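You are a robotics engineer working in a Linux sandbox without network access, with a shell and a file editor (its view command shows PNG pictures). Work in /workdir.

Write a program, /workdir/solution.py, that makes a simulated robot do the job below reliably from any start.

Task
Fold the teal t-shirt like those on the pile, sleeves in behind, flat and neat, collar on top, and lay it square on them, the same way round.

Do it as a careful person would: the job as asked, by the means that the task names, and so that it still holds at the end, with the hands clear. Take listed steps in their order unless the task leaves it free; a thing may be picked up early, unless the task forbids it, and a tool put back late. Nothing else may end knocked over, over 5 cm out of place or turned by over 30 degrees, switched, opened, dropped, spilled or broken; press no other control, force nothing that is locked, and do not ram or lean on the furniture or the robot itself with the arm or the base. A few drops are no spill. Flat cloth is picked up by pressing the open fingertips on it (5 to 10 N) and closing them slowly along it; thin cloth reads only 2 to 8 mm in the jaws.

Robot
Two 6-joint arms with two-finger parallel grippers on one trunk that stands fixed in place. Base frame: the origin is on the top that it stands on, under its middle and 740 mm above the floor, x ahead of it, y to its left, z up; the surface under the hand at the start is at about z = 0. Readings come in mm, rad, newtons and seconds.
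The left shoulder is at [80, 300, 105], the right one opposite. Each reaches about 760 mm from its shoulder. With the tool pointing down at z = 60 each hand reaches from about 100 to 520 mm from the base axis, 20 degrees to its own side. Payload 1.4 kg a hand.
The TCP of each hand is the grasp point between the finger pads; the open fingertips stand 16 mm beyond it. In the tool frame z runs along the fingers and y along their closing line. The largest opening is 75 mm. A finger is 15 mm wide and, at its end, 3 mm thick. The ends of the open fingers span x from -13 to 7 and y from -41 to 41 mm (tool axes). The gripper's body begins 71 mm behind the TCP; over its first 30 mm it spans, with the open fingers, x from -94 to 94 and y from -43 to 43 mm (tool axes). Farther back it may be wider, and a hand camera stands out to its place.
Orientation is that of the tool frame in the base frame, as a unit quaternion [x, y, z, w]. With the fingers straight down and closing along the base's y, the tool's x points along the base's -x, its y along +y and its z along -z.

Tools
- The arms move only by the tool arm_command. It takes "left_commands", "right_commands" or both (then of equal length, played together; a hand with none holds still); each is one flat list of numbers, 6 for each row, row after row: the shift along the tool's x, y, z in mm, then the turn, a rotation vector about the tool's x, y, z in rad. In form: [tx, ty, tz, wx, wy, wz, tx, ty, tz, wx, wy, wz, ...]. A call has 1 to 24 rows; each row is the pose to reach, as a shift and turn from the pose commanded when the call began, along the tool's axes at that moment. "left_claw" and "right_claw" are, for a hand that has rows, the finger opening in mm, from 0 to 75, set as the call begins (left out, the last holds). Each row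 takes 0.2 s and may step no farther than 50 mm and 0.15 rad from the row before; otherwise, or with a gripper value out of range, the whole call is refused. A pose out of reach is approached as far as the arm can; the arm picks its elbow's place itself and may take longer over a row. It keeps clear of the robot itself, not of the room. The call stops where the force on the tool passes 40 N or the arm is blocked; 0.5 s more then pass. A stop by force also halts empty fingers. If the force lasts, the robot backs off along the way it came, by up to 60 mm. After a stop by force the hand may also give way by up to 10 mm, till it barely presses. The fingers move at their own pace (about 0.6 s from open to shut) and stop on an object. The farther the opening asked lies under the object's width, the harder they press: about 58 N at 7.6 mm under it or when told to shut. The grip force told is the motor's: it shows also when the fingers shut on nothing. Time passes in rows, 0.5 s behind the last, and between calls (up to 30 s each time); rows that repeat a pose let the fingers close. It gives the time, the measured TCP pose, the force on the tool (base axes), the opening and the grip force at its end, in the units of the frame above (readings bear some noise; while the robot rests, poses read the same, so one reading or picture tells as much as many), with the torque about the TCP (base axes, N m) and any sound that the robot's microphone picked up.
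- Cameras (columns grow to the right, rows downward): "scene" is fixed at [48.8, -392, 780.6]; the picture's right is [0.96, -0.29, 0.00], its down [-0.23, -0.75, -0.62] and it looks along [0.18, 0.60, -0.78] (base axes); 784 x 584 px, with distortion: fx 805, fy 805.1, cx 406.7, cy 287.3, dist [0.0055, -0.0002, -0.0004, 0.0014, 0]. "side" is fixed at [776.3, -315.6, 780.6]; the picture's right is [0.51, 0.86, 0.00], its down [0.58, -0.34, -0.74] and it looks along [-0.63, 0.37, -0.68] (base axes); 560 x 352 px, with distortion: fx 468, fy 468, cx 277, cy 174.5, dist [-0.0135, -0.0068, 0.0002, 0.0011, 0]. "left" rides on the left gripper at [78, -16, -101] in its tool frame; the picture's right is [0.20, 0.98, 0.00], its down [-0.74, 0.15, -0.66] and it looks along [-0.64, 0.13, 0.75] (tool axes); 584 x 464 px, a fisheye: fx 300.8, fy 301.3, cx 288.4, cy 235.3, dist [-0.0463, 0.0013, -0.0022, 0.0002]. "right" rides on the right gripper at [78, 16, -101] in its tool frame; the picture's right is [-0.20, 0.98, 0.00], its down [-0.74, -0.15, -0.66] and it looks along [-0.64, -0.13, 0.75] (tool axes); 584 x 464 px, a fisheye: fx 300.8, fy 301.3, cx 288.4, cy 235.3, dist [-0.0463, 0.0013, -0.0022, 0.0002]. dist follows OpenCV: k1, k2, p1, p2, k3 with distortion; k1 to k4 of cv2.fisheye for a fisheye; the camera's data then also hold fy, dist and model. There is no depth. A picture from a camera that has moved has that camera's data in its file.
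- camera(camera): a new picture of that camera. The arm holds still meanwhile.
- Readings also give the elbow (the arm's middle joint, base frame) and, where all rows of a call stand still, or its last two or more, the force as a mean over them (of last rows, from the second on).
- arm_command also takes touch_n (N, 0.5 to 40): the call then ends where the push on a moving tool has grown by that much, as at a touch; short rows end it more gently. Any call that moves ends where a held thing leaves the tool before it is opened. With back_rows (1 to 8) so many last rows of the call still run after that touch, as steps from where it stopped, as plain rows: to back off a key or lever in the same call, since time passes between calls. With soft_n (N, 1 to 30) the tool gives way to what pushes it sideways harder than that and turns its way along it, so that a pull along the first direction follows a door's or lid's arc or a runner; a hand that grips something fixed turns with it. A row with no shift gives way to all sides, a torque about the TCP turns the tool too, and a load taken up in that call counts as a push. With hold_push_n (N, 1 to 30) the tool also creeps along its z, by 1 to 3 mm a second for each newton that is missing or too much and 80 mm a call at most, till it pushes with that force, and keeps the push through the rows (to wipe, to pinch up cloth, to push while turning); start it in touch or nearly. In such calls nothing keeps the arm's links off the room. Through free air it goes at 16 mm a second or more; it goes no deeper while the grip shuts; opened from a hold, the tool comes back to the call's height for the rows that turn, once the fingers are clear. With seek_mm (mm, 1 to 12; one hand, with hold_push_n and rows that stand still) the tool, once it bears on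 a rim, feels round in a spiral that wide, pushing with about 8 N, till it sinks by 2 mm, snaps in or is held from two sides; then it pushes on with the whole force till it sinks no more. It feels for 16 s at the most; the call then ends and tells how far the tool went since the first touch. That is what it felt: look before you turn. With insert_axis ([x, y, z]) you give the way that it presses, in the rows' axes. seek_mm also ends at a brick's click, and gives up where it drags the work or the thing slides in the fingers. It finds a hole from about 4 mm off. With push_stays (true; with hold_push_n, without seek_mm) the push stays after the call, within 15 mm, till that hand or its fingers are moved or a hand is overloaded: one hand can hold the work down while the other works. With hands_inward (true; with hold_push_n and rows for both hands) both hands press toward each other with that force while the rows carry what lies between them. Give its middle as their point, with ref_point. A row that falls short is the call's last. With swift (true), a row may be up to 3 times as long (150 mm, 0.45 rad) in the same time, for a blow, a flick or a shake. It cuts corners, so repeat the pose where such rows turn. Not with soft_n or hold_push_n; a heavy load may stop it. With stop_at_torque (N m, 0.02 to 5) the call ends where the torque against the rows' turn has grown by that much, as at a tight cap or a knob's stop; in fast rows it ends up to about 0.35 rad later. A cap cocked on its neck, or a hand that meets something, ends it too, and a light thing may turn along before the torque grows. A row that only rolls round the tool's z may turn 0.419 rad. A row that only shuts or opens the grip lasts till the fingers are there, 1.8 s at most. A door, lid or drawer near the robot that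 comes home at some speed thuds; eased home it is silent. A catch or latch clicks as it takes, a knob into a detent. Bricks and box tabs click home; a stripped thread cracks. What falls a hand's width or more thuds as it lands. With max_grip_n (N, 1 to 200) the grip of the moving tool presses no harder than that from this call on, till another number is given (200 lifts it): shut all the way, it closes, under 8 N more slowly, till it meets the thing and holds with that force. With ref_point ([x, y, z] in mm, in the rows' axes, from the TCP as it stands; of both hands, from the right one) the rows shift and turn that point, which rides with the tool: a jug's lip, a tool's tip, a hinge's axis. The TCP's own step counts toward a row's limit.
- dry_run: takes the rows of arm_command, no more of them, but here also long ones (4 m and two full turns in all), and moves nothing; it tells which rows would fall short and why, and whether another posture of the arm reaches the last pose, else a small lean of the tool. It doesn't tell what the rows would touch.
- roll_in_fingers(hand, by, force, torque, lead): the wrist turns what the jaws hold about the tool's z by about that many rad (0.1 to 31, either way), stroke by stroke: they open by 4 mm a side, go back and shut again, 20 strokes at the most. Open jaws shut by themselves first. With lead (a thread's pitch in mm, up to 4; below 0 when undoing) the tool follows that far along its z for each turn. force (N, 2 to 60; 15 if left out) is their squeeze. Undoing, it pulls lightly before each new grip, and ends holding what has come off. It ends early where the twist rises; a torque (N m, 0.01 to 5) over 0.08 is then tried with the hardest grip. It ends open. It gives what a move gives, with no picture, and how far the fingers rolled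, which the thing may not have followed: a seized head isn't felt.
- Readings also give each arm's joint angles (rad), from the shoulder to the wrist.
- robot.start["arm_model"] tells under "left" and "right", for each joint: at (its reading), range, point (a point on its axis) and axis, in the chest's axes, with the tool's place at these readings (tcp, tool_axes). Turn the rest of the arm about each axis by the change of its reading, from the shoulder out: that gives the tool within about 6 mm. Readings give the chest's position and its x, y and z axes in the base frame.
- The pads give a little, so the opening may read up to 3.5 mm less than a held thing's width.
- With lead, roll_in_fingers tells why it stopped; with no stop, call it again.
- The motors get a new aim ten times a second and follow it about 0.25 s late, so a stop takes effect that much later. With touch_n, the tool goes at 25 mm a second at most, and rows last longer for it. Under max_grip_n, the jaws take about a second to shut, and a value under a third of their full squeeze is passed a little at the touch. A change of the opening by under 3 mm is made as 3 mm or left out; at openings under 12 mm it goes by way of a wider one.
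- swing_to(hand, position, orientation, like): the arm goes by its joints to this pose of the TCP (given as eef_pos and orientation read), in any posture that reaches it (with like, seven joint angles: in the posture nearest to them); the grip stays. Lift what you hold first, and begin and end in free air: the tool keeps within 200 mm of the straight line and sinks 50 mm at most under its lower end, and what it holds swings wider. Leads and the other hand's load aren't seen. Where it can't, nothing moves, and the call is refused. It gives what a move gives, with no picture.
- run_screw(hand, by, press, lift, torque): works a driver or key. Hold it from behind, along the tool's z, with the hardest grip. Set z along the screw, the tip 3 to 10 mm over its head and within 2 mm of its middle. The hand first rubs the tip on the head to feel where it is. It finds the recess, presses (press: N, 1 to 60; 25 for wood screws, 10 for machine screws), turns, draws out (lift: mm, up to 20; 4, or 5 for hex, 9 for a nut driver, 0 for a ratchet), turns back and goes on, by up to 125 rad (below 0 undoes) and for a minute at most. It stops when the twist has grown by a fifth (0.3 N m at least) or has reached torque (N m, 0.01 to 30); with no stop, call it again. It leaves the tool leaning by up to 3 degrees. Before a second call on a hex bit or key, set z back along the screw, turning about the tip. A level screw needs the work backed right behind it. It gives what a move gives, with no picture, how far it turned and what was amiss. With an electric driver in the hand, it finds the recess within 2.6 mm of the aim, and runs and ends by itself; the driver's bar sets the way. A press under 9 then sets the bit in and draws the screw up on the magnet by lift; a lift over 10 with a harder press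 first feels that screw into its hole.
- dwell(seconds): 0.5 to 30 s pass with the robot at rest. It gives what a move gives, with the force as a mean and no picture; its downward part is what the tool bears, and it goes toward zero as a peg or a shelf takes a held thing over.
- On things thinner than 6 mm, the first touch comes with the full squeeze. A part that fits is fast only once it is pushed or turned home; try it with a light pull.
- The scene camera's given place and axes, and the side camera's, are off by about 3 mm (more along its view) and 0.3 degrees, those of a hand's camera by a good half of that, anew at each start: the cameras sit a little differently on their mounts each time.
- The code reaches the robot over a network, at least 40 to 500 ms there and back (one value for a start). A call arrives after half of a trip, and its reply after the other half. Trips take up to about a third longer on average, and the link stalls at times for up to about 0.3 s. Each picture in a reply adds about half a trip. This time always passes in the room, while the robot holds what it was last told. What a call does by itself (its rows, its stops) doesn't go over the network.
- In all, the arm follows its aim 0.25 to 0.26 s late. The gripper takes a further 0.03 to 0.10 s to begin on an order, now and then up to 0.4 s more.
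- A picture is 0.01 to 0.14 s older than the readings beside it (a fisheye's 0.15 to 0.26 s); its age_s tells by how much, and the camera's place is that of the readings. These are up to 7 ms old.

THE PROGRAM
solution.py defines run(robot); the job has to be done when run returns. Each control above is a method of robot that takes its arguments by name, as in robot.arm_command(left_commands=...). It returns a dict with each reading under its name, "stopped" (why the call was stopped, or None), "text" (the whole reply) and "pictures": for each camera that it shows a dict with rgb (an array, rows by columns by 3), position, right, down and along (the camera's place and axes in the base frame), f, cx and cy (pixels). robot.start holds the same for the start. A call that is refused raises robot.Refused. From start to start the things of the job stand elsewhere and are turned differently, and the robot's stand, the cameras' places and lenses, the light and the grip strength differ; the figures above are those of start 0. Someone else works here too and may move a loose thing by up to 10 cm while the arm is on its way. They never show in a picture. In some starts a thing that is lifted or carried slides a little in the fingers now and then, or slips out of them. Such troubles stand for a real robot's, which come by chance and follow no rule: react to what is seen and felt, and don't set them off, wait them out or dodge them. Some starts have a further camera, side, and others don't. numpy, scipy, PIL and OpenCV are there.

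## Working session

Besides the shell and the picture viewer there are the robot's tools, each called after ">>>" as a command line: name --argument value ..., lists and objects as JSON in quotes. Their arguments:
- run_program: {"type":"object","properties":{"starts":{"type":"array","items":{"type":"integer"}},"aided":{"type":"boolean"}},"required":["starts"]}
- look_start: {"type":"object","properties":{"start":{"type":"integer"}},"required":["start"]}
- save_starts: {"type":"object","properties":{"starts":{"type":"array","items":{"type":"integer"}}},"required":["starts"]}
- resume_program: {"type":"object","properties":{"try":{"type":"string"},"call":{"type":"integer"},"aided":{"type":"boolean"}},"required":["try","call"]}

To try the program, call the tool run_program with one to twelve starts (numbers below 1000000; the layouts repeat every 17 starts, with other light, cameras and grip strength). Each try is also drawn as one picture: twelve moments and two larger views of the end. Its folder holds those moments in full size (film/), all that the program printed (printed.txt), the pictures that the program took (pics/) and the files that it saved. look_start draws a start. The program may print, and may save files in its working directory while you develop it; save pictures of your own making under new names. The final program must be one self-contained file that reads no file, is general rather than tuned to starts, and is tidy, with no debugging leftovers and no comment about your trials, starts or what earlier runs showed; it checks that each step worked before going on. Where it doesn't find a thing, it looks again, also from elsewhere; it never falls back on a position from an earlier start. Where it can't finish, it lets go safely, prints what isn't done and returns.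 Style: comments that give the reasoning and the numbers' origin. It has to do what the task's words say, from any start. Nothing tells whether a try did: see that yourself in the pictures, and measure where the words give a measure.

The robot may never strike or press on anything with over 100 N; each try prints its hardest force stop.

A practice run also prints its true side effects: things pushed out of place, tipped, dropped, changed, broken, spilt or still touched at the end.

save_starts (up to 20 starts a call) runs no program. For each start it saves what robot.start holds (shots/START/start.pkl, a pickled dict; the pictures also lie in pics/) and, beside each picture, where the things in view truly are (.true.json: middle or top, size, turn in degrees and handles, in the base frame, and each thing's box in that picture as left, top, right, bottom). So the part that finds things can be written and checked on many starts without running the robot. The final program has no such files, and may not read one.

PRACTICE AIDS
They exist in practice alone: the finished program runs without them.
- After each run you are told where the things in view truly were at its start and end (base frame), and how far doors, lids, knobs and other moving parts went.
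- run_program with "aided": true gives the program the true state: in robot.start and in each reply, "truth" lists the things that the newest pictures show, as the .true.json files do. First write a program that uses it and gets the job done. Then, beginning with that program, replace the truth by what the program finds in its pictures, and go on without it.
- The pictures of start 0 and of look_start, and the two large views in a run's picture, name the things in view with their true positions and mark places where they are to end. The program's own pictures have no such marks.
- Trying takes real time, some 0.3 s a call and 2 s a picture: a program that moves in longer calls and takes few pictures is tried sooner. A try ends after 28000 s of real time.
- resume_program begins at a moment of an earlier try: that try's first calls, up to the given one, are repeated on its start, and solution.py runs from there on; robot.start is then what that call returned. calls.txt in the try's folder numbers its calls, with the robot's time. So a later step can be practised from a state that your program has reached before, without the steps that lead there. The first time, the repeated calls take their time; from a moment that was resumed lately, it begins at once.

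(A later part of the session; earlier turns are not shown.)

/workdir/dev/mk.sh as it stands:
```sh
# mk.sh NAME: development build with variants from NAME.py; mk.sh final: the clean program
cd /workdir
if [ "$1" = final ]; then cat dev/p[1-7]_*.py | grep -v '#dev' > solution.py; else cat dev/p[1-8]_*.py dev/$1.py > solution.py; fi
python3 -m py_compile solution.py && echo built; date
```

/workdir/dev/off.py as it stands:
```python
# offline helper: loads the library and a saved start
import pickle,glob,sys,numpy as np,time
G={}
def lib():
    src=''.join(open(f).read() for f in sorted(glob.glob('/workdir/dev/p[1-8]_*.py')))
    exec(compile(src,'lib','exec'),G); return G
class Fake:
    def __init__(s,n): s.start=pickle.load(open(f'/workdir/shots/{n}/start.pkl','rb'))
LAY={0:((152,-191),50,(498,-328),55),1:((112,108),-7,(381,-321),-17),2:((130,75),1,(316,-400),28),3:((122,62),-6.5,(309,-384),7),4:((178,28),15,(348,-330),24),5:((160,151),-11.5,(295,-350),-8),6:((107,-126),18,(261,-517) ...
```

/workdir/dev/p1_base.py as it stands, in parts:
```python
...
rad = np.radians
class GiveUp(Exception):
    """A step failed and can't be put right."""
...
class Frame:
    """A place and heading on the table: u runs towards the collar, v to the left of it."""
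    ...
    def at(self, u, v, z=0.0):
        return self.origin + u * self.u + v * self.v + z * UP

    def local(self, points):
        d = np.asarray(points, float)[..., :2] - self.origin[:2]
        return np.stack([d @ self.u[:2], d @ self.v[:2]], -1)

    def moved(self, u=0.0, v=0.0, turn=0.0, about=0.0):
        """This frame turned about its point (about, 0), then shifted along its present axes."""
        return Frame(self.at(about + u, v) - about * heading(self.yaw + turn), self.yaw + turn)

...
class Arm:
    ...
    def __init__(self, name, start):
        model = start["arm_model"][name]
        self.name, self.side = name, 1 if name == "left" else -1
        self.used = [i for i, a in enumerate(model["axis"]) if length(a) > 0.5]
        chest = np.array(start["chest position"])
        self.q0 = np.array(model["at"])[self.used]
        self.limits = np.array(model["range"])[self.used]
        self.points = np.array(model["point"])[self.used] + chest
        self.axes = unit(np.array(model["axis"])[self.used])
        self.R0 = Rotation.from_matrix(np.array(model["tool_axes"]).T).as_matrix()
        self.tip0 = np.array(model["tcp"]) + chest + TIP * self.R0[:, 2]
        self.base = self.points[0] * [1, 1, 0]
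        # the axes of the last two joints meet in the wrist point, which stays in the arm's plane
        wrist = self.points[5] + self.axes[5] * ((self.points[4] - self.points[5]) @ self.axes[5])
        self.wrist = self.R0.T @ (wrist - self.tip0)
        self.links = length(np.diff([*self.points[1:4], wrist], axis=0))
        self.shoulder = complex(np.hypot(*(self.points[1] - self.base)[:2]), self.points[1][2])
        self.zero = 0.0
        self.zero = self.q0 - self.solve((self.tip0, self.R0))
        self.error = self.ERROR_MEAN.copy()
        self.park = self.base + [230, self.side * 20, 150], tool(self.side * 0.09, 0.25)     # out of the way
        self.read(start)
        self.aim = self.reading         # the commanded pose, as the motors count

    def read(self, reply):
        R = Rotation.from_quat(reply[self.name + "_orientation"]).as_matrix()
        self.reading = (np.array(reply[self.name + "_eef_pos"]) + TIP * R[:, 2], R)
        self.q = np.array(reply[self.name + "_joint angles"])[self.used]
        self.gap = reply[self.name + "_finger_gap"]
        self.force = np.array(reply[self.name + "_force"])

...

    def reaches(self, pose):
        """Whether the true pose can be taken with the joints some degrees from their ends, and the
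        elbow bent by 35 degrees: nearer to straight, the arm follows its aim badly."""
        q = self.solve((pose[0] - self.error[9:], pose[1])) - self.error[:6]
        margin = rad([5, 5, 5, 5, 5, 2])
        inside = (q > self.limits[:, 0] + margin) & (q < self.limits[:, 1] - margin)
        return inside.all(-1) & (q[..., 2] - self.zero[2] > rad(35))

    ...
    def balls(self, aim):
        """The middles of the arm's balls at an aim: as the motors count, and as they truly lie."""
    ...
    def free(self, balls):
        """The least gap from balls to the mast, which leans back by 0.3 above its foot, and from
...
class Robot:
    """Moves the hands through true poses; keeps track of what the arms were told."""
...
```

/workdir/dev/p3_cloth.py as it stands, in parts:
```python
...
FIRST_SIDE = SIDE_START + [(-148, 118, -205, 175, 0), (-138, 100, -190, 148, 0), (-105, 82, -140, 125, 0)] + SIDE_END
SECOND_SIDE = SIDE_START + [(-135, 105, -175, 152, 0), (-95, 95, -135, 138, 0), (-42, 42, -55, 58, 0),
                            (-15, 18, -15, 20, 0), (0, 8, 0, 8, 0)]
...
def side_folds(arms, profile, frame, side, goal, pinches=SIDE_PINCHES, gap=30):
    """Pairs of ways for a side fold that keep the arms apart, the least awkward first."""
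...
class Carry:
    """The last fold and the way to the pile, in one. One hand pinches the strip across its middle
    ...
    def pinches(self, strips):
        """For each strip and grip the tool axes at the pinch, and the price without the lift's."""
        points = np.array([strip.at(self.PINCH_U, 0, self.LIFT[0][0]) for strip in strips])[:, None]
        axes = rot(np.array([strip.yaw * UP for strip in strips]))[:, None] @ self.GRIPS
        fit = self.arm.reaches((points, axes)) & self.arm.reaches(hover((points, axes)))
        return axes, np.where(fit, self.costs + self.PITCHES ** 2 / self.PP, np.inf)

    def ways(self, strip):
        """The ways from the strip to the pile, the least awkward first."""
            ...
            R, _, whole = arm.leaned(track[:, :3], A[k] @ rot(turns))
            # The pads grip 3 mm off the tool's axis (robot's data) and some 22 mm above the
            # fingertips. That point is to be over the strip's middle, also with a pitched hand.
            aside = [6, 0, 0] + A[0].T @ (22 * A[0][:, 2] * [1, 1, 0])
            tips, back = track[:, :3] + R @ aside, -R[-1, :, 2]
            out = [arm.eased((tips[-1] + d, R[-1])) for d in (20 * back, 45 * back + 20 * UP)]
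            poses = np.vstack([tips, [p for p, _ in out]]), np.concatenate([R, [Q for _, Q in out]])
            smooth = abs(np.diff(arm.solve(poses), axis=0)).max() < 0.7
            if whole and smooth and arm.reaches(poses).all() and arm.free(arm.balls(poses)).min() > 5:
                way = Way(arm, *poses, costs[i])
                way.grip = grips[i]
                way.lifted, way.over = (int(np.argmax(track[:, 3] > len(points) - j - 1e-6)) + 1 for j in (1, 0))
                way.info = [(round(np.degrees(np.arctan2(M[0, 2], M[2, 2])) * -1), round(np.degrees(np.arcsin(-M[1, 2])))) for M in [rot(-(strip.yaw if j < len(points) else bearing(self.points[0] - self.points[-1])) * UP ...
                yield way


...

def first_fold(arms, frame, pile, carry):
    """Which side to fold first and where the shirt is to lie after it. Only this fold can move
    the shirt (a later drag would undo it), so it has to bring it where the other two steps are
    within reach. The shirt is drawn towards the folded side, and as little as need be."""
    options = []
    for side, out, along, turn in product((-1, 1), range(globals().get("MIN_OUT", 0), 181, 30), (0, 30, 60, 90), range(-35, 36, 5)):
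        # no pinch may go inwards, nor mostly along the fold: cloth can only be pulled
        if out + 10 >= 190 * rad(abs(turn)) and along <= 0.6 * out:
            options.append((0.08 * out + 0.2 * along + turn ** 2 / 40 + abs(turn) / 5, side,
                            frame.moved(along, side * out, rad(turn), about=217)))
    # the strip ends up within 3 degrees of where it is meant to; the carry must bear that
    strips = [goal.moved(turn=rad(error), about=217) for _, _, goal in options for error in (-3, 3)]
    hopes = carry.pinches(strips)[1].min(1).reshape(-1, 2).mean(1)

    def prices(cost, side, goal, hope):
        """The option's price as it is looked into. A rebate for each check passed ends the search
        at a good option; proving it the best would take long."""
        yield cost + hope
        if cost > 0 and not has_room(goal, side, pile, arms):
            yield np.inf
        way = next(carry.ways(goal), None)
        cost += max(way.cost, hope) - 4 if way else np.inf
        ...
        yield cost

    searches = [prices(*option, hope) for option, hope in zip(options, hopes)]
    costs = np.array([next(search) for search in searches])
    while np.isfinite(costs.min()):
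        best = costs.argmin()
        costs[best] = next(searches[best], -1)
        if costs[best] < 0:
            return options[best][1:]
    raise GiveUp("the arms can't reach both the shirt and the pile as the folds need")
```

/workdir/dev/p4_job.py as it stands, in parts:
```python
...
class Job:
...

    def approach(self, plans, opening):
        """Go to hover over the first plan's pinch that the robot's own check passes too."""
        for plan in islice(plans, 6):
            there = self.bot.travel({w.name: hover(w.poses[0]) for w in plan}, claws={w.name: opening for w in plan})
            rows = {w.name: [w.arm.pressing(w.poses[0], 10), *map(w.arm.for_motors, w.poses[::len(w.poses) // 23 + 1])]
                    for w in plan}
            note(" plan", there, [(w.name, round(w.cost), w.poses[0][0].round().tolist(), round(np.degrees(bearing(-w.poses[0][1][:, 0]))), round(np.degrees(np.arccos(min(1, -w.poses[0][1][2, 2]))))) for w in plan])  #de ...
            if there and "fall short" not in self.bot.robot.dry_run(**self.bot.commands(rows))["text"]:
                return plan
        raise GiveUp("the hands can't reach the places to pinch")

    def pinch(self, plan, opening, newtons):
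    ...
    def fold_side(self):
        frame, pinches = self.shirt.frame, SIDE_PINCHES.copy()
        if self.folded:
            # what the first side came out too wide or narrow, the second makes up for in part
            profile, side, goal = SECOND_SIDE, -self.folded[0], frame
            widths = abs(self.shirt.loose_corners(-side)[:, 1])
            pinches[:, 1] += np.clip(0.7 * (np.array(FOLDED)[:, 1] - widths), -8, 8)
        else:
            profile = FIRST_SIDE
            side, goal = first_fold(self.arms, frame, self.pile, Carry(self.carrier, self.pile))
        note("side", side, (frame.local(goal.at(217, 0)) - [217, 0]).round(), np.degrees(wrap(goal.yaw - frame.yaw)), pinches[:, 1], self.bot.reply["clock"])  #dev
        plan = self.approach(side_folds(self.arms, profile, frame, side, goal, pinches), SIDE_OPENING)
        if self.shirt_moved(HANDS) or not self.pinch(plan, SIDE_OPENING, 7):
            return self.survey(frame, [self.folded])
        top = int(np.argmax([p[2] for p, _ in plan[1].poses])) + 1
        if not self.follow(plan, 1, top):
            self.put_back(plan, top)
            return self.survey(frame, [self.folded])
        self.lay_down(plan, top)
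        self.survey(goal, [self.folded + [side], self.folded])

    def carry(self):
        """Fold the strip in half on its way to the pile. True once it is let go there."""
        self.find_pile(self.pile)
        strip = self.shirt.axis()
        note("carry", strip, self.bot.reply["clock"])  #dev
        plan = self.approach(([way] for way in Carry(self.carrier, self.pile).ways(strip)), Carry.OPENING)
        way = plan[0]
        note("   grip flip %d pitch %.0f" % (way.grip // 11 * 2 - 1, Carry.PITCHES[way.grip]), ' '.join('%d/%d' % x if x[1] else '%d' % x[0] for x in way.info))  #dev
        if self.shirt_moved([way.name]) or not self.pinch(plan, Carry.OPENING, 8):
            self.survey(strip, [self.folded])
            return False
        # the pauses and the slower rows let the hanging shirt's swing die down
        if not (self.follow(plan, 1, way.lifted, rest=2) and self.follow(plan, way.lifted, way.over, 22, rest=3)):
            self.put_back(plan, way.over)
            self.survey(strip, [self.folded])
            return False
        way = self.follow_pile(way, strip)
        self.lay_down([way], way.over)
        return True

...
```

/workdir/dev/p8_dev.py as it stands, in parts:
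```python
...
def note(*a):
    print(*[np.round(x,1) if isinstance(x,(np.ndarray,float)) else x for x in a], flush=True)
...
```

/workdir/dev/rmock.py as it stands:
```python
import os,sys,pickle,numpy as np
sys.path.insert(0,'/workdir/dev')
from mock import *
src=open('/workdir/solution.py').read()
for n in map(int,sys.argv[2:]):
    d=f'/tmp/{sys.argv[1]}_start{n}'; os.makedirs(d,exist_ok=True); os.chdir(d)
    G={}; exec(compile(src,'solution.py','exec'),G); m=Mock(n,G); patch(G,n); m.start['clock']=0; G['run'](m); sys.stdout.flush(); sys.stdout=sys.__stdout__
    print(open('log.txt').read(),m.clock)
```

```bash
cd /workdir/dev; python3 - <<'E'
import re
def sub(f,a,b):
    s=open(f).read(); assert s.count(a)==1,(f,a,s.count(a)); open(f,'w').write(s.replace(a,b))
sub('p1_base.py','''        margin = rad([5, 5, 5, 5, 5, 2])
        inside = (q > self.limits[:, 0] + margin) & (q < self.limits[:, 1] - margin)
        return inside.all(-1) & (q[..., 2] - self.zero[2] > rad(35))''','''        margin = self.caution * rad([5, 5, 5, 5, 5, 2])
        inside = (q > self.limits[:, 0] + margin) & (q < self.limits[:, 1] - margin)
        return inside.all(-1) & (q[..., 2] - self.zero[2] > self.caution * rad(35))''')
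sub('p1_base.py','''        self.error = self.ERROR_MEAN.copy()
''','''        self.error = self.ERROR_MEAN.copy()
        self.caution = 1.0              # the share of the usual margins that reaches() asks for
''')
sub('p3_cloth.py','''    # the strip ends up within 3 degrees of where it is meant to; the carry must bear that
    strips = [goal.moved(turn=rad(error), about=217) for _, _, goal in options for error in (-3, 3)]
    hopes = carry.pinches(strips)[1].min(1).reshape(-1, 2).mean(1)
''','''    # The strip ends up within 14 mm and 3 degrees of where it is meant to. An option pays dearly
    # for each such error that would put it out of the carrying hand's reach.
    errors = list(product((-14, 14), (-14, 14), rad([-3, 3])))
    strips = [goal.moved(*error, about=217) for _, _, goal in options for error in errors]
    hopes = np.minimum(carry.pinches(strips)[1].min(1), 80).reshape(len(options), -1).mean(1)
''')
sub('p3_cloth.py','''    """Which side to fold first and where the shirt is to lie after it. Only this fold can move
    the shirt (a later drag would undo it), so it has to bring it where the other two steps are
    within reach. The shirt is drawn towards the folded side, and as little as need be."""''','''    """Yields which side to fold first and where the shirt is to lie after it. Only this fold can
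    move the shirt (a later drag would undo it), so it has to bring it where the other two steps
    are within reach. The shirt is drawn towards the folded side, and as little as need be."""''')
sub('p3_cloth.py','''            return options[best][1:]
    raise GiveUp("the arms can't reach both the shirt and the pile as the folds need")''','''            costs[best] = np.inf
            yield options[best][1:]''')
sub('p3_cloth.py','''def first_fold(arms, frame, pile, carry):''','''def first_folds(arms, frame, pile, carrier):''')
sub('p3_cloth.py','''    options = []
    for side, out''','''    carry, options = Carry(carrier, pile), []
    for side, out''')
sub('p4_job.py','''    def approach(self, plans, opening):
        """Go to hover over the first plan's pinch that the robot's own check passes too."""
        for plan in islice(plans, 6):''','''    def plans(self, planner, count=4):
        """A planner's best plans; after those, plans that go nearer to the ends of the arms' reach."""
        for caution in (1.0, 0.5):
            for arm in self.arms.values():
                arm.caution = caution
            found = list(islice(planner(), count))
            note("  plans", caution, len(found))  #dev
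            for arm in self.arms.values():
                arm.caution = 1.0
            yield from found
        raise GiveUp("the hands can't reach all the places that the folds need")

    def approach(self, planner, opening):
        """Go to hover over the first plan's pinch that the robot's own check passes too."""
        for plan in self.plans(planner):''')
sub('p4_job.py','''                return plan
        raise GiveUp("the hands can't reach the places to pinch")
''','''                return plan
''')
sub('p4_job.py','''first_fold(self.arms, frame, self.pile, Carry(self.carrier, self.pile))''','''next(self.plans(lambda: first_folds(self.arms, frame, self.pile, self.carrier), 1))''')
sub('p4_job.py','''self.approach(side_folds(self.arms, profile''','''self.approach(lambda: side_folds(self.arms, profile''')
sub('p4_job.py','''self.approach(([way] for way in Carry''','''self.approach(lambda: ([way] for way in Carry''')
E
cat > t20.py <<'E'
from off import *
globals().update(lib())
import os
G['MIN_OUT']=int(os.environ.get('M',0))
for n in map(int,sys.argv[1:]):
    L=LAY[n]; bot=Robot(Fake(n)); A=bot.arms; f=Frame(L[0],rad(L[1])); pile=Frame(L[2],rad(L[3]))
    t0=time.time(); C=Carry(A["right"],pile)
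    s,g=next(first_folds(A,f,pile,A['right']),(None,None))
    t=time.time()-t0
    if g is None: print(n,'none',t); continue
    w=next(C.ways(g)); c=[[round(x.cost) for x in next(side_folds(A,*k))] for k in ((FIRST_SIDE,f,s,g),(SECOND_SIDE,g,-s,g))]
    ok=[]
    for cau in (1,.5):
        A['right'].caution=cau; C2=Carry(A['right'],pile)
        ok.append(sum(next(C2.ways(g.moved(*e,about=217)),None) is not None for e in product((-14,14),(-14,14),rad([-3,3]))))
    print(n,'side',s,'shift',(f.local(g.at(217,0))-[217,0]).round(),'turn %.0f'%np.degrees(g.yaw-f.yaw),g,c,'carry %.0f flip %d pitch %.0f'%(w.cost,w.grip//11*2-1,C.PITCHES[w.grip]),'roll',w.info[3:5],'robust',ok,'t %.1f'%(t))
E
python3 t20.py $(seq 0 16)
```

```text
0 side -1 shift [ 0. -0.] turn 0 (152, -191, 50.0 deg) [[7, 32], [6, 8]] carry 20 flip -1 pitch 6 roll [(60, 0), (60, 0)] robust [8, 8] t 1.5
1 side -1 shift [  0. -60.] turn 10 (103, 11, 3.0 deg) [[3, 23], [5, 13]] carry 12 flip 1 pitch 0 roll [(40, 0), (30, 0)] robust [8, 8] t 3.2
2 side -1 shift [   0. -120.] turn 15 (140, -101, 16.0 deg) [[7, 42], [2, 20]] carry 10 flip -1 pitch 0 roll [(40, 0), (30, 0)] robust [8, 8] t 2.2
3 side -1 shift [   0. -120.] turn 20 (113, -132, 13.5 deg) [[8, 55], [2, 21]] carry 9 flip -1 pitch 0 roll [(30, 0), (30, 0)] robust [8, 8] t 8.4
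4 side -1 shift [ -0. -30.] turn 5 (191, -19, 20.0 deg) [[6, 37], [2, 18]] carry 10 flip -1 pitch 0 roll [(40, 0), (30, 0)] robust [8, 8] t 2.2
5 side -1 shift [   0. -150.] turn 5 (127, -15, -6.5 deg) [[5, 42], [10, 25]] carry 14 flip 1 pitch 0 roll [(30, 0), (20, 0)] robust [8, 8] t 7.8
6 side -1 shift [-0.  0.] turn 0 (107, -126, 18.0 deg) [[3, 65], [2, 14]] carry 8 flip -1 pitch 0 roll [(40, 0), (30, 0)] robust [8, 8] t 1.7
7 side 1 shift [ 0. 60.] turn -15 (133, -39, 42.0 deg) [[2, 11], [2, 5]] carry 23 flip -1 pitch 0 roll [(70, 0), (60, 0)] robust [8, 8] t 1.4
8 side -1 shift [ -0. -90.] turn 15 (177, -64, 17.0 deg) [[10, 50], [2, 20]] carry 9 flip -1 pitch 0 roll [(40, 0), (30, 0)] robust [8, 8] t 4.5
9 side -1 shift [ -0. -30.] turn 5 (172, -32, 23.0 deg) [[6, 33], [2, 14]] carry 9 flip -1 pitch 0 roll [(40, 0), (30, 0)] robust [8, 8] t 1.5
10 side -1 shift [0. 0.] turn 0 (108, -17, 11.5 deg) [[5, 33], [3, 12]] carry 13 flip 1 pitch 6 roll [(30, 0), (20, 0)] robust [8, 8] t 1.7
11 side -1 shift [ -0. -30.] turn 5 (175, -47, 22.0 deg) [[4, 37], [2, 14]] carry 13 flip -1 pitch 0 roll [(40, 0), (30, 0)] robust [8, 8] t 1.6
12 side -1 shift [ 0. -0.] turn 0 (151, -200, 56.0 deg) [[7, 7], [24, 7]] carry 14 flip -1 pitch 6 roll [(50, 0), (40, 0)] robust [8, 8] t 1.5
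13 side -1 shift [  -0. -150.] turn 5 (270, -174, 45.0 deg) [[3, 34], [1, 16]] carry 33 flip -1 pitch 12 roll [(70, 0), (40, -5)] robust [8, 8] t 1.3
14 side -1 shift [  -0. -120.] turn 10 (123, 15, -10.0 deg) [[3, 32], [3, 33]] carry 15 flip 1 pitch 6 roll [(30, 0), (30, 0)] robust [8, 8] t 6.2
15 side -1 shift [  90. -150.] turn 20 (183, -114, 1.0 deg) [[14, 39], [11, 54]] carry 20 flip -1 pitch -6 roll [(40, 0), (30, 0)] robust [8, 8] t 17.5
16 side 1 shift [0. 0.] turn 0 (156, 22, -12.0 deg) [[4, 45], [3, 18]] carry 30 flip 1 pitch 0 roll [(30, 0), (30, 0)] robust [6, 0] t 5.6
```

```bash
cd /workdir/dev; cat > t38.py <<'E'
from off import *
src=''.join(open(f).read() for f in sorted(glob.glob('/workdir/dev/p[1-8]_*.py')))
src=src.replace("            if whole and smooth and","            print('    grip',grips[i],round(costs[i]),'whole',whole,'smooth',smooth,'reach',np.nonzero(~arm.reaches(poses))[0],len(tips),'free',arm.free(arm.balls(poses)).min().round(),arm.free(arm.balls(poses)).argmin())\n            if whole and smooth and")
exec(src,G); globals().update(G)
n=int(sys.argv[1]); L=LAY[n]; A=Robot(Fake(n)).arms; pile=Frame(L[2],rad(L[3])); g=Frame(L[0],rad(L[1]))
for cau in (1,.5):
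    A['right'].caution=cau; C=Carry(A['right'],pile)
    for e in [(0,0,0),(14,14,.05),(14,14,-.05),(-14,14,.05),(-14,14,-.05)]:
        print(cau,e); next(C.ways(g.moved(*e,about=217)),None)
E
python3 t38.py 16
```

```text
1 (0, 0, 0)
    grip 16 30 whole True smooth True reach [] 39 free 114.0 38
1 (14, 14, 0.05)
    grip 17 50 whole True smooth True reach [39] 40 free 113.0 39
    grip 18 121 whole False smooth False reach [34 35 36 37 39] 40 free 98.0 33
    grip 19 193 whole False smooth False reach [34 35 36 37] 40 free 105.0 33
1 (14, 14, -0.05)
    grip 17 52 whole True smooth True reach [39] 40 free 113.0 39
    grip 18 121 whole False smooth False reach [34 35 36 37 39] 40 free 98.0 33
    grip 19 194 whole False smooth False reach [34 35 36 37] 40 free 105.0 33
1 (-14, 14, 0.05)
    grip 16 30 whole True smooth True reach [] 40 free 114.0 39
1 (-14, 14, -0.05)
    grip 16 36 whole True smooth True reach [] 40 free 111.0 8
0.5 (0, 0, 0)
    grip 16 26 whole True smooth True reach [32 33 34 35 36 37] 39 free 114.0 38
    grip 17 40 whole True smooth True reach [32 33 34] 39 free 113.0 38
    grip 18 74 whole False smooth False reach [28 33 34 35 36 39 40] 39 free 30.0 40
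    grip 19 127 whole False smooth False reach [33 34 35 36 40] 39 free 22.0 40
0.5 (14, 14, 0.05)
    grip 16 26 whole True smooth True reach [33 34 35 36 37 38] 40 free 114.0 39
    grip 17 40 whole True smooth True reach [33 34 35] 40 free 113.0 39
    grip 18 74 whole False smooth False reach [29 34 35 36 37 40 41] 40 free 30.0 41
    grip 19 127 whole False smooth False reach [34 35 36 37 41] 40 free 22.0 41
0.5 (14, 14, -0.05)
    grip 16 29 whole True smooth True reach [33 34 35 36 37 38] 40 free 114.0 39
    grip 17 40 whole True smooth True reach [33 34 35] 40 free 113.0 39
    grip 18 75 whole False smooth False reach [29 34 35 36 37 40 41] 40 free 30.0 41
    grip 19 128 whole False smooth False reach [34 35 36 37 41] 40 free 22.0 41
0.5 (-14, 14, 0.05)
    grip 16 26 whole True smooth True reach [33 34 35 36 37 38] 40 free 114.0 39
    grip 17 40 whole True smooth True reach [33 34 35] 40 free 113.0 39
    grip 18 74 whole False smooth False reach [29 34 35 36 37 40 41] 40 free 30.0 41
    grip 19 127 whole False smooth False reach [34 35 36 37 41] 40 free 22.0 41
0.5 (-14, 14, -0.05)
    grip 16 29 whole True smooth True reach [33 34 35 36 37 38] 40 free 111.0 10
    grip 17 43 whole True smooth True reach [33 34 35] 40 free 113.0 39
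    grip 18 75 whole False smooth False reach [29 34 35 36 37 40 41] 40 free 30.0 41
    grip 19 128 whole False smooth False reach [34 35 36 37 41] 40 free 22.0 41
```

```bash
cd /workdir/dev; python3 - <<'E'
def sub(f,a,b):
    s=open(f).read(); assert s.count(a)==1,(f,a,s.count(a)); open(f,'w').write(s.replace(a,b))
sub('p1_base.py','def reaches(self, pose):','def reaches(self, pose, share=1.0):')
sub('p1_base.py','margin = self.caution * rad([5, 5, 5, 5, 5, 2])','share *= self.caution\n        margin = share * rad([5, 5, 5, 5, 5, 2])')
sub('p1_base.py','self.zero[2] > self.caution * rad(35)','self.zero[2] > share * rad(35)')
sub('p3_cloth.py','arm.reaches(poses).all()','arm.reaches(poses, 0.3).all()')
E
python3 t20.py 16 15 7 13; M=60 python3 t20.py 0 12 10 6 16 4 9
```

```text
16 side 1 shift [0. 0.] turn 0 (156, 22, -12.0 deg) [[4, 45], [3, 18]] carry 30 flip 1 pitch 0 roll [(30, 0), (30, 0)] robust [8, 8] t 6.0
15 side -1 shift [   0. -120.] turn 10 (111, -18, -9.0 deg) [[3, 23], [5, 28]] carry 42 flip 1 pitch -6 roll [(30, 0), (20, 0)] robust [8, 8] t 1.6
7 side 1 shift [ 0. 60.] turn -15 (133, -39, 42.0 deg) [[2, 11], [2, 5]] carry 23 flip -1 pitch 0 roll [(70, 0), (60, 0)] robust [8, 8] t 0.8
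13 side -1 shift [  -0. -150.] turn 5 (270, -174, 45.0 deg) [[3, 34], [1, 16]] carry 33 flip -1 pitch 12 roll [(70, 0), (40, -5)] robust [8, 8] t 0.8
0 side -1 shift [  0. -60.] turn 0 (198, -230, 50.0 deg) [[8, 39], [6, 11]] carry 20 flip -1 pitch 6 roll [(60, 0), (60, 0)] robust [8, 8] t 1.2
12 side 1 shift [ 0. 60.] turn 5 (117, -176, 61.0 deg) [[45, 9], [6, 6]] carry 14 flip -1 pitch 6 roll [(50, 0), (40, 0)] robust [8, 8] t 1.5
10 side -1 shift [  0. -60.] turn 0 (120, -76, 11.5 deg) [[5, 37], [3, 20]] carry 10 flip 1 pitch 0 roll [(30, 0), (30, 0)] robust [8, 8] t 0.9
6 side 1 shift [-0. 60.] turn 5 (95, -87, 23.0 deg) [[2, 17], [2, 33]] carry 10 flip -1 pitch -6 roll [(40, 0), (30, 0)] robust [8, 8] t 2.0
16 side -1 shift [  0. -60.] turn 0 (144, -37, -12.0 deg) [[5, 27], [4, 28]] carry 27 flip 1 pitch 0 roll [(30, 0), (30, 0)] robust [8, 8] t 7.2
4 side -1 shift [  0. -60.] turn 5 (199, -48, 20.0 deg) [[6, 42], [2, 20]] carry 10 flip -1 pitch 0 roll [(40, 0), (30, 0)] robust [8, 8] t 1.0
9 side -1 shift [  0. -60.] turn 0 (175, -43, 18.0 deg) [[6, 37], [2, 20]] carry 9 flip -1 pitch 0 roll [(40, 0), (30, 0)] robust [8, 8] t 1.0
```

```bash
cd /workdir/dev; cat > e30.py <<'E'
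def vary(n):
    k=n//17%2
    note('variant',['base','tow'][k])
    if k==1: globals()['MIN_OUT']=60
MIN_OUT=0
E
sh mk.sh e30; python3 rmock.py x 7 15 2>&1 | tail -8 | cut -c1-200; python3 -c "
print([17*66+l for l in (0,12,7,13,15,16,10,6)],[17*k+l for k in (67,69) for l in (0,12)])"
```

```text
built
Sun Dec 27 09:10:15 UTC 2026
   grip flip 1 pitch -6 10 40 60/5 30 20 10 -20 -20/-5
  hover 0.0 100.0 200 [0. 0.] 0.0
   shut [('right', [-7.0, -1.0, -16.0], 4.0, -0.7)]
  over [0. 0.] 0.0 100.0 200
   down [('right', [-0.0, 0.0, -0.0], 4.0)] 79.5
RESULT [-113.  -90.] [119.  90.] near [[-113.0, -78.0], [-113.0, 78.0]] turn 0.0 match 100.0 out 0 89.6
The shirt lies folded on the pile.
 90.99999999999999
[1122, 1134, 1129, 1135, 1137, 1138, 1132, 1128] [1139, 1151, 1173, 1185]
```

>>> run_program --starts '[1122,1134,1129,1135,1137,1138,1132,1128,1139,1151,1173,1185]' --aided true

```text
start 1122: the program ran to its end; ended at 111 s after 66 calls; force stops 0; side effects: none; picture: runs/043_start1122/film.png
truly, at the start (base frame, mm): teal t-shirt middle [302.0, -14.0, 2.0], its own corners (two of the hem, then the upper outer ends) [[25.0, -83.0, 2.0], [279.0, -299.0, 2.0], [568.0, -90.0, 3.0], [183.0, 236.0, 3.0]], the middle of its top edge [433.0, 140.0, 2.0], 100% lying open; folded yellow t-shirt middle [498.0, -328.0, 31.0], turned -35.0 degrees; folded red t-shirt middle [507.0, -318.0, 10.0], turned -37.0 degrees; starch tin middle [177.0, 559.0, 159.0], turned -45.0 degrees
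truly, at the end (base frame, mm): teal t-shirt middle [502.0, -339.0, 58.0], its own corners (two of the hem, then the upper outer ends) [[536.0, -279.0, 48.0], [545.0, -260.0, 57.0], [488.0, -255.0, 61.0], [577.0, -315.0, 62.0]], the middle of its top edge [571.0, -265.0, 43.0], 24% lying open; folded yellow t-shirt middle [498.0, -328.0, 31.0], turned -35.0 degrees; starch tin middle [177.0, 559.0, 159.0], turned -45.0 degrees; folded red t-shirt middle [507.0, -318.0, 10.0], turned -37.0 degrees; soap tin middle [85.0, 651.0, 139.0], turned -45.0 degrees

start 1134: the program ran to its end; ended at 90 s after 65 calls; force stops 0; side effects: none; picture: runs/043_start1134/film.png
truly, at the start (base frame, mm): teal t-shirt middle [280.0, -7.0, 2.0], its own corners (two of the hem, then the upper outer ends) [[13.0, -108.0, 2.0], [290.0, -292.0, 2.0], [553.0, -51.0, 3.0], [133.0, 228.0, 3.0]], the middle of its top edge [392.0, 162.0, 2.0], 100% lying open; folded yellow t-shirt middle [421.0, -280.0, 31.0], turned -24.0 degrees; folded red t-shirt middle [431.0, -273.0, 10.0], turned -27.0 degrees; starch tin middle [177.0, 559.0, 159.0], turned -45.0 degrees
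truly, at the end (base frame, mm): teal t-shirt middle [420.0, -293.0, 58.0], its own corners (two of the hem, then the upper outer ends) [[434.0, -240.0, 47.0], [436.0, -238.0, 58.0], [415.0, -228.0, 55.0], [485.0, -246.0, 61.0]], the middle of its top edge [472.0, -184.0, 58.0], 26% lying open; folded yellow t-shirt middle [421.0, -280.0, 31.0], turned -24.0 degrees; folded red t-shirt middle [431.0, -273.0, 10.0], turned -27.0 degrees; starch tin middle [177.0, 559.0, 159.0], turned -45.0 degrees; soap tin middle [85.0, 651.0, 139.0], turned -45.0 degrees

start 1129: the program ran to its end; ended at 112 s after 66 calls; force stops 0; side effects: none; picture: runs/043_start1129/film.png
truly, at the start (base frame, mm): teal t-shirt middle [353.0, 84.0, 2.0], its own corners (two of the hem, then the upper outer ends) [[89.0, -23.0, 2.0], [364.0, -193.0, 7.0], [628.0, 45.0, 3.0], [202.0, 316.0, 2.0]], the middle of its top edge [462.0, 255.0, 2.0], 100% lying open; folded yellow t-shirt middle [423.0, -302.0, 31.0], turned -16.0 degrees; folded red t-shirt middle [435.0, -297.0, 10.0], turned -18.0 degrees; starch tin middle [177.0, 559.0, 159.0], turned -45.0 degrees
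truly, at the end (base frame, mm): teal t-shirt middle [419.0, -313.0, 58.0], its own corners (two of the hem, then the upper outer ends) [[440.0, -234.0, 48.0], [438.0, -249.0, 55.0], [396.0, -248.0, 60.0], [467.0, -271.0, 52.0]], the middle of its top edge [453.0, -206.0, 43.0], 25% lying open; folded yellow t-shirt middle [423.0, -302.0, 31.0], turned -16.0 degrees; folded red t-shirt middle [435.0, -297.0, 10.0], turned -18.0 degrees; starch tin middle [177.0, 559.0, 159.0], turned -45.0 degrees; soap tin middle [85.0, 651.0, 139.0], turned -45.0 degrees

start 1135: the program ran to its end; ended at 116 s after 65 calls; force stops 0; side effects: none; picture: runs/043_start1135/film.png
truly, at the start (base frame, mm): teal t-shirt middle [337.0, 104.0, 2.0], its own corners (two of the hem, then the upper outer ends) [[53.0, 81.0, 2.0], [269.0, -172.0, 2.0], [588.0, -14.0, 3.0], [261.0, 370.0, 3.0]], the middle of its top edge [491.0, 236.0, 2.0], 100% lying open; folded yellow t-shirt middle [475.0, -335.0, 31.0], turned -13.0 degrees; folded red t-shirt middle [487.0, -330.0, 10.0], turned -16.0 degrees
truly, at the end (base frame, mm): teal t-shirt middle [475.0, -345.0, 56.0], its own corners (two of the hem, then the upper outer ends) [[485.0, -273.0, 47.0], [474.0, -267.0, 53.0], [447.0, -260.0, 55.0], [548.0, -297.0, 56.0]], the middle of its top edge [505.0, -235.0, 43.0], 26% lying open; folded yellow t-shirt middle [475.0, -335.0, 31.0], turned -13.0 degrees; folded red t-shirt middle [487.0, -330.0, 10.0], turned -16.0 degrees

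start 1137: the program ran to its end; ended at 138 s after 65 calls; force stops 0; side effects: none; picture: runs/043_start1137/film.png
truly, at the start (base frame, mm): teal t-shirt middle [378.0, 57.0, 2.0], its own corners (two of the hem, then the upper outer ends) [[213.0, 290.0, 2.0], [105.0, -25.0, 2.0], [405.0, -219.0, 3.0], [568.0, 259.0, 3.0]], the middle of its top edge [570.0, -9.0, 2.0], 100% lying open; folded yellow t-shirt middle [271.0, -352.0, 31.0], turned -65.0 degrees; folded red t-shirt middle [283.0, -356.0, 10.0], turned -68.0 degrees; starch tin middle [620.0, 470.0, 159.0], turned -90.0 degrees; button tin middle [620.0, -510.0, 146.0], turned -90.0 degrees; soap tin middle [620.0, 600.0, 139.0], turned -90.0 degrees
truly, at the end (base frame, mm): teal t-shirt middle [260.0, -352.0, 57.0], its own corners (two of the hem, then the upper outer ends) [[302.0, -322.0, 46.0], [307.0, -322.0, 49.0], [296.0, -269.0, 43.0], [342.0, -368.0, 55.0]], the middle of its top edge [373.0, -297.0, 39.0], 27% lying open; folded yellow t-shirt middle [271.0, -352.0, 31.0], turned -65.0 degrees; folded red t-shirt middle [283.0, -356.0, 10.0], turned -68.0 degrees; starch tin middle [620.0, 470.0, 159.0], turned -90.0 degrees; button tin middle [620.0, -510.0, 146.0], turned -90.0 degrees; soap tin middle [620.0, 600.0, 139.0], turned -90.0 degrees

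start 1138: the program ran to its end; ended at 128 s after 65 calls; force stops 0; side effects: none; picture: runs/043_start1138/film.png
truly, at the start (base frame, mm): teal t-shirt middle [382.0, -27.0, 2.0], its own corners (two of the hem, then the upper outer ends) [[192.0, 185.0, 2.0], [120.0, -140.0, 2.0], [439.0, -298.0, 3.0], [548.0, 194.0, 3.0]], the middle of its top edge [580.0, -71.0, 2.0], 100% lying open; folded yellow t-shirt middle [338.0, -437.0, 31.0], turned -85.0 degrees; folded red t-shirt middle [352.0, -441.0, 10.0], turned -88.0 degrees; starch tin middle [670.0, 370.0, 159.0], turned -90.0 degrees; soap tin middle [670.0, 500.0, 139.0], turned -90.0 degrees; button tin middle [670.0, -610.0, 146.0], turned -90.0 degrees
truly, at the end (base frame, mm): teal t-shirt middle [327.0, -448.0, 56.0], its own corners (two of the hem, then the upper outer ends) [[398.0, -431.0, 49.0], [396.0, -448.0, 47.0], [385.0, -388.0, 59.0], [411.0, -478.0, 52.0]], the middle of its top edge [438.0, -461.0, 43.0], 26% lying open; folded yellow t-shirt middle [338.0, -437.0, 31.0], turned -85.0 degrees; folded red t-shirt middle [352.0, -441.0, 10.0], turned -88.0 degrees; starch tin middle [670.0, 370.0, 159.0], turned -90.0 degrees; soap tin middle [670.0, 500.0, 139.0], turned -90.0 degrees

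start 1132: the program ran to its end; ended at 122 s after 67 calls; force stops 0; side effects: none; picture: runs/043_start1132/film.png
truly, at the start (base frame, mm): teal t-shirt middle [335.0, 29.0, 2.0], its own corners (two of the hem, then the upper outer ends) [[75.0, 146.0, 2.0], [141.0, -180.0, 2.0], [498.0, -195.0, 3.0], [397.0, 299.0, 3.0]], the middle of its top edge [534.0, 70.0, 2.0], 100% lying open; folded yellow t-shirt middle [287.0, -400.0, 31.0], turned -118.0 degrees; folded red t-shirt middle [291.0, -407.0, 10.0], turned -120.0 degrees; starch tin middle [620.0, 470.0, 159.0], turned -90.0 degrees; button tin middle [620.0, -510.0, 146.0], turned -90.0 degrees; soap tin middle [620.0, 600.0, 139.0], turned -90.0 degrees
truly, at the end (base frame, mm): teal t-shirt middle [287.0, -392.0, 57.0], its own corners (two of the hem, then the upper outer ends) [[344.0, -431.0, 50.0], [355.0, -420.0, 56.0], [352.0, -386.0, 69.0], [324.0, -466.0, 66.0]], the middle of its top edge [399.0, -435.0, 40.0], 26% lying open; folded yellow t-shirt middle [287.0, -400.0, 31.0], turned -118.0 degrees; folded red t-shirt middle [291.0, -407.0, 10.0], turned -120.0 degrees; button tin middle [620.0, -510.0, 146.0], turned -90.0 degrees

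start 1128: the program ran to its end; ended at 139 s after 66 calls; force stops 0; side effects: none; picture: runs/043_start1128/film.png
truly, at the start (base frame, mm): teal t-shirt middle [328.0, -55.0, 2.0], its own corners (two of the hem, then the upper outer ends) [[56.0, 32.0, 2.0], [159.0, -285.0, 2.0], [514.0, -260.0, 3.0], [359.0, 220.0, 3.0]], the middle of its top edge [521.0, 7.0, 2.0], 100% lying open; starch tin middle [570.0, 370.0, 159.0], turned -90.0 degrees; soap tin middle [570.0, 500.0, 139.0], turned -90.0 degrees; folded yellow t-shirt middle [261.0, -517.0, 31.0], turned -116.0 degrees; folded red t-shirt middle [265.0, -524.0, 10.0], turned -119.0 degrees; button tin middle [570.0, -610.0, 146.0], turned -90.0 degrees
truly, at the end (base frame, mm): teal t-shirt middle [249.0, -518.0, 57.0], its own corners (two of the hem, then the upper outer ends) [[313.0, -538.0, 52.0], [317.0, -541.0, 58.0], [338.0, -488.0, 52.0], [286.0, -571.0, 61.0]], the middle of its top edge [354.0, -563.0, 43.0], 26% lying open; folded yellow t-shirt middle [261.0, -517.0, 31.0], turned -116.0 degrees; folded red t-shirt middle [265.0, -524.0, 10.0], turned -119.0 degrees; starch tin middle [570.0, 370.0, 159.0], turned -90.0 degrees; soap tin middle [570.0, 500.0, 139.0], turned -90.0 degrees; button tin middle [570.0, -610.0, 146.0], turned -90.0 degrees

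start 1139: the program ran to its end; ended at 103 s after 65 calls; force stops 0; side effects: none; picture: runs/043_start1139/film.png
truly, at the start (base frame, mm): teal t-shirt middle [302.0, -14.0, 2.0], its own corners (two of the hem, then the upper outer ends) [[25.0, -83.0, 2.0], [279.0, -299.0, 2.0], [568.0, -90.0, 3.0], [183.0, 236.0, 3.0]], the middle of its top edge [433.0, 140.0, 2.0], 100% lying open; folded yellow t-shirt middle [498.0, -328.0, 31.0], turned -35.0 degrees; folded red t-shirt middle [507.0, -318.0, 10.0], turned -37.0 degrees; starch tin middle [177.0, 559.0, 159.0], turned -45.0 degrees
truly, at the end (base frame, mm): teal t-shirt middle [502.0, -333.0, 58.0], its own corners (two of the hem, then the upper outer ends) [[544.0, -294.0, 51.0], [526.0, -276.0, 58.0], [485.0, -244.0, 45.0], [592.0, -312.0, 61.0]], the middle of its top edge [570.0, -237.0, 41.0], 26% lying open; folded yellow t-shirt middle [498.0, -328.0, 31.0], turned -35.0 degrees; starch tin middle [177.0, 559.0, 159.0], turned -45.0 degrees; folded red t-shirt middle [507.0, -318.0, 10.0], turned -37.0 degrees; soap tin middle [85.0, 651.0, 139.0], turned -45.0 degrees

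start 1151: the program ran to its end; ended at 125 s after 66 calls; force stops 0; side effects: none; picture: runs/043_start1151/film.png
truly, at the start (base frame, mm): teal t-shirt middle [280.0, -7.0, 2.0], its own corners (two of the hem, then the upper outer ends) [[13.0, -108.0, 2.0], [290.0, -292.0, 2.0], [553.0, -51.0, 3.0], [133.0, 228.0, 3.0]], the middle of its top edge [392.0, 162.0, 2.0], 100% lying open; folded yellow t-shirt middle [421.0, -280.0, 31.0], turned -24.0 degrees; folded red t-shirt middle [431.0, -273.0, 10.0], turned -27.0 degrees; starch tin middle [177.0, 559.0, 159.0], turned -45.0 degrees
truly, at the end (base frame, mm): teal t-shirt middle [420.0, -289.0, 58.0], its own corners (two of the hem, then the upper outer ends) [[445.0, -202.0, 46.0], [454.0, -219.0, 50.0], [401.0, -218.0, 62.0], [485.0, -263.0, 66.0]], the middle of its top edge [466.0, -193.0, 43.0], 25% lying open; folded yellow t-shirt middle [421.0, -280.0, 31.0], turned -24.0 degrees; folded red t-shirt middle [431.0, -273.0, 10.0], turned -27.0 degrees; starch tin middle [177.0, 559.0, 159.0], turned -45.0 degrees; soap tin middle [85.0, 651.0, 139.0], turned -45.0 degrees

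start 1173: the program ran to its end; ended at 105 s after 65 calls; force stops 0; side effects: none; picture: runs/043_start1173/film.png
truly, at the start (base frame, mm): teal t-shirt middle [302.0, -14.0, 2.0], its own corners (two of the hem, then the upper outer ends) [[25.0, -83.0, 2.0], [279.0, -299.0, 2.0], [568.0, -90.0, 3.0], [183.0, 236.0, 3.0]], the middle of its top edge [433.0, 140.0, 2.0], 100% lying open; folded yellow t-shirt middle [498.0, -328.0, 31.0], turned -35.0 degrees; folded red t-shirt middle [507.0, -318.0, 10.0], turned -37.0 degrees; starch tin middle [177.0, 559.0, 159.0], turned -45.0 degrees
truly, at the end (base frame, mm): teal t-shirt middle [500.0, -330.0, 60.0], its own corners (two of the hem, then the upper outer ends) [[545.0, -284.0, 50.0], [538.0, -272.0, 67.0], [481.0, -248.0, 53.0], [579.0, -301.0, 68.0]], the middle of its top edge [571.0, -238.0, 71.0], 25% lying open; folded yellow t-shirt middle [498.0, -328.0, 31.0], turned -35.0 degrees; starch tin middle [177.0, 559.0, 159.0], turned -45.0 degrees; folded red t-shirt middle [507.0, -318.0, 10.0], turned -37.0 degrees; soap tin middle [85.0, 651.0, 139.0], turned -45.0 degrees

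start 1185: the program ran to its end; ended at 106 s after 66 calls; force stops 0; side effects: none; picture: runs/043_start1185/film.png
truly, at the start (base frame, mm): teal t-shirt middle [280.0, -7.0, 2.0], its own corners (two of the hem, then the upper outer ends) [[13.0, -108.0, 2.0], [290.0, -292.0, 2.0], [553.0, -51.0, 3.0], [133.0, 228.0, 3.0]], the middle of its top edge [392.0, 162.0, 2.0], 100% lying open; folded yellow t-shirt middle [421.0, -280.0, 31.0], turned -24.0 degrees; folded red t-shirt middle [431.0, -273.0, 10.0], turned -27.0 degrees; starch tin middle [177.0, 559.0, 159.0], turned -45.0 degrees
truly, at the end (base frame, mm): teal t-shirt middle [422.0, -290.0, 59.0], its own corners (two of the hem, then the upper outer ends) [[447.0, -219.0, 52.0], [452.0, -221.0, 51.0], [399.0, -220.0, 65.0], [483.0, -257.0, 52.0]], the middle of its top edge [472.0, -184.0, 43.0], 25% lying open; folded yellow t-shirt middle [421.0, -280.0, 31.0], turned -24.0 degrees; folded red t-shirt middle [431.0, -273.0, 10.0], turned -27.0 degrees; starch tin middle [177.0, 559.0, 159.0], turned -45.0 degrees; soap tin middle [85.0, 651.0, 139.0], turned -45.0 degrees
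```

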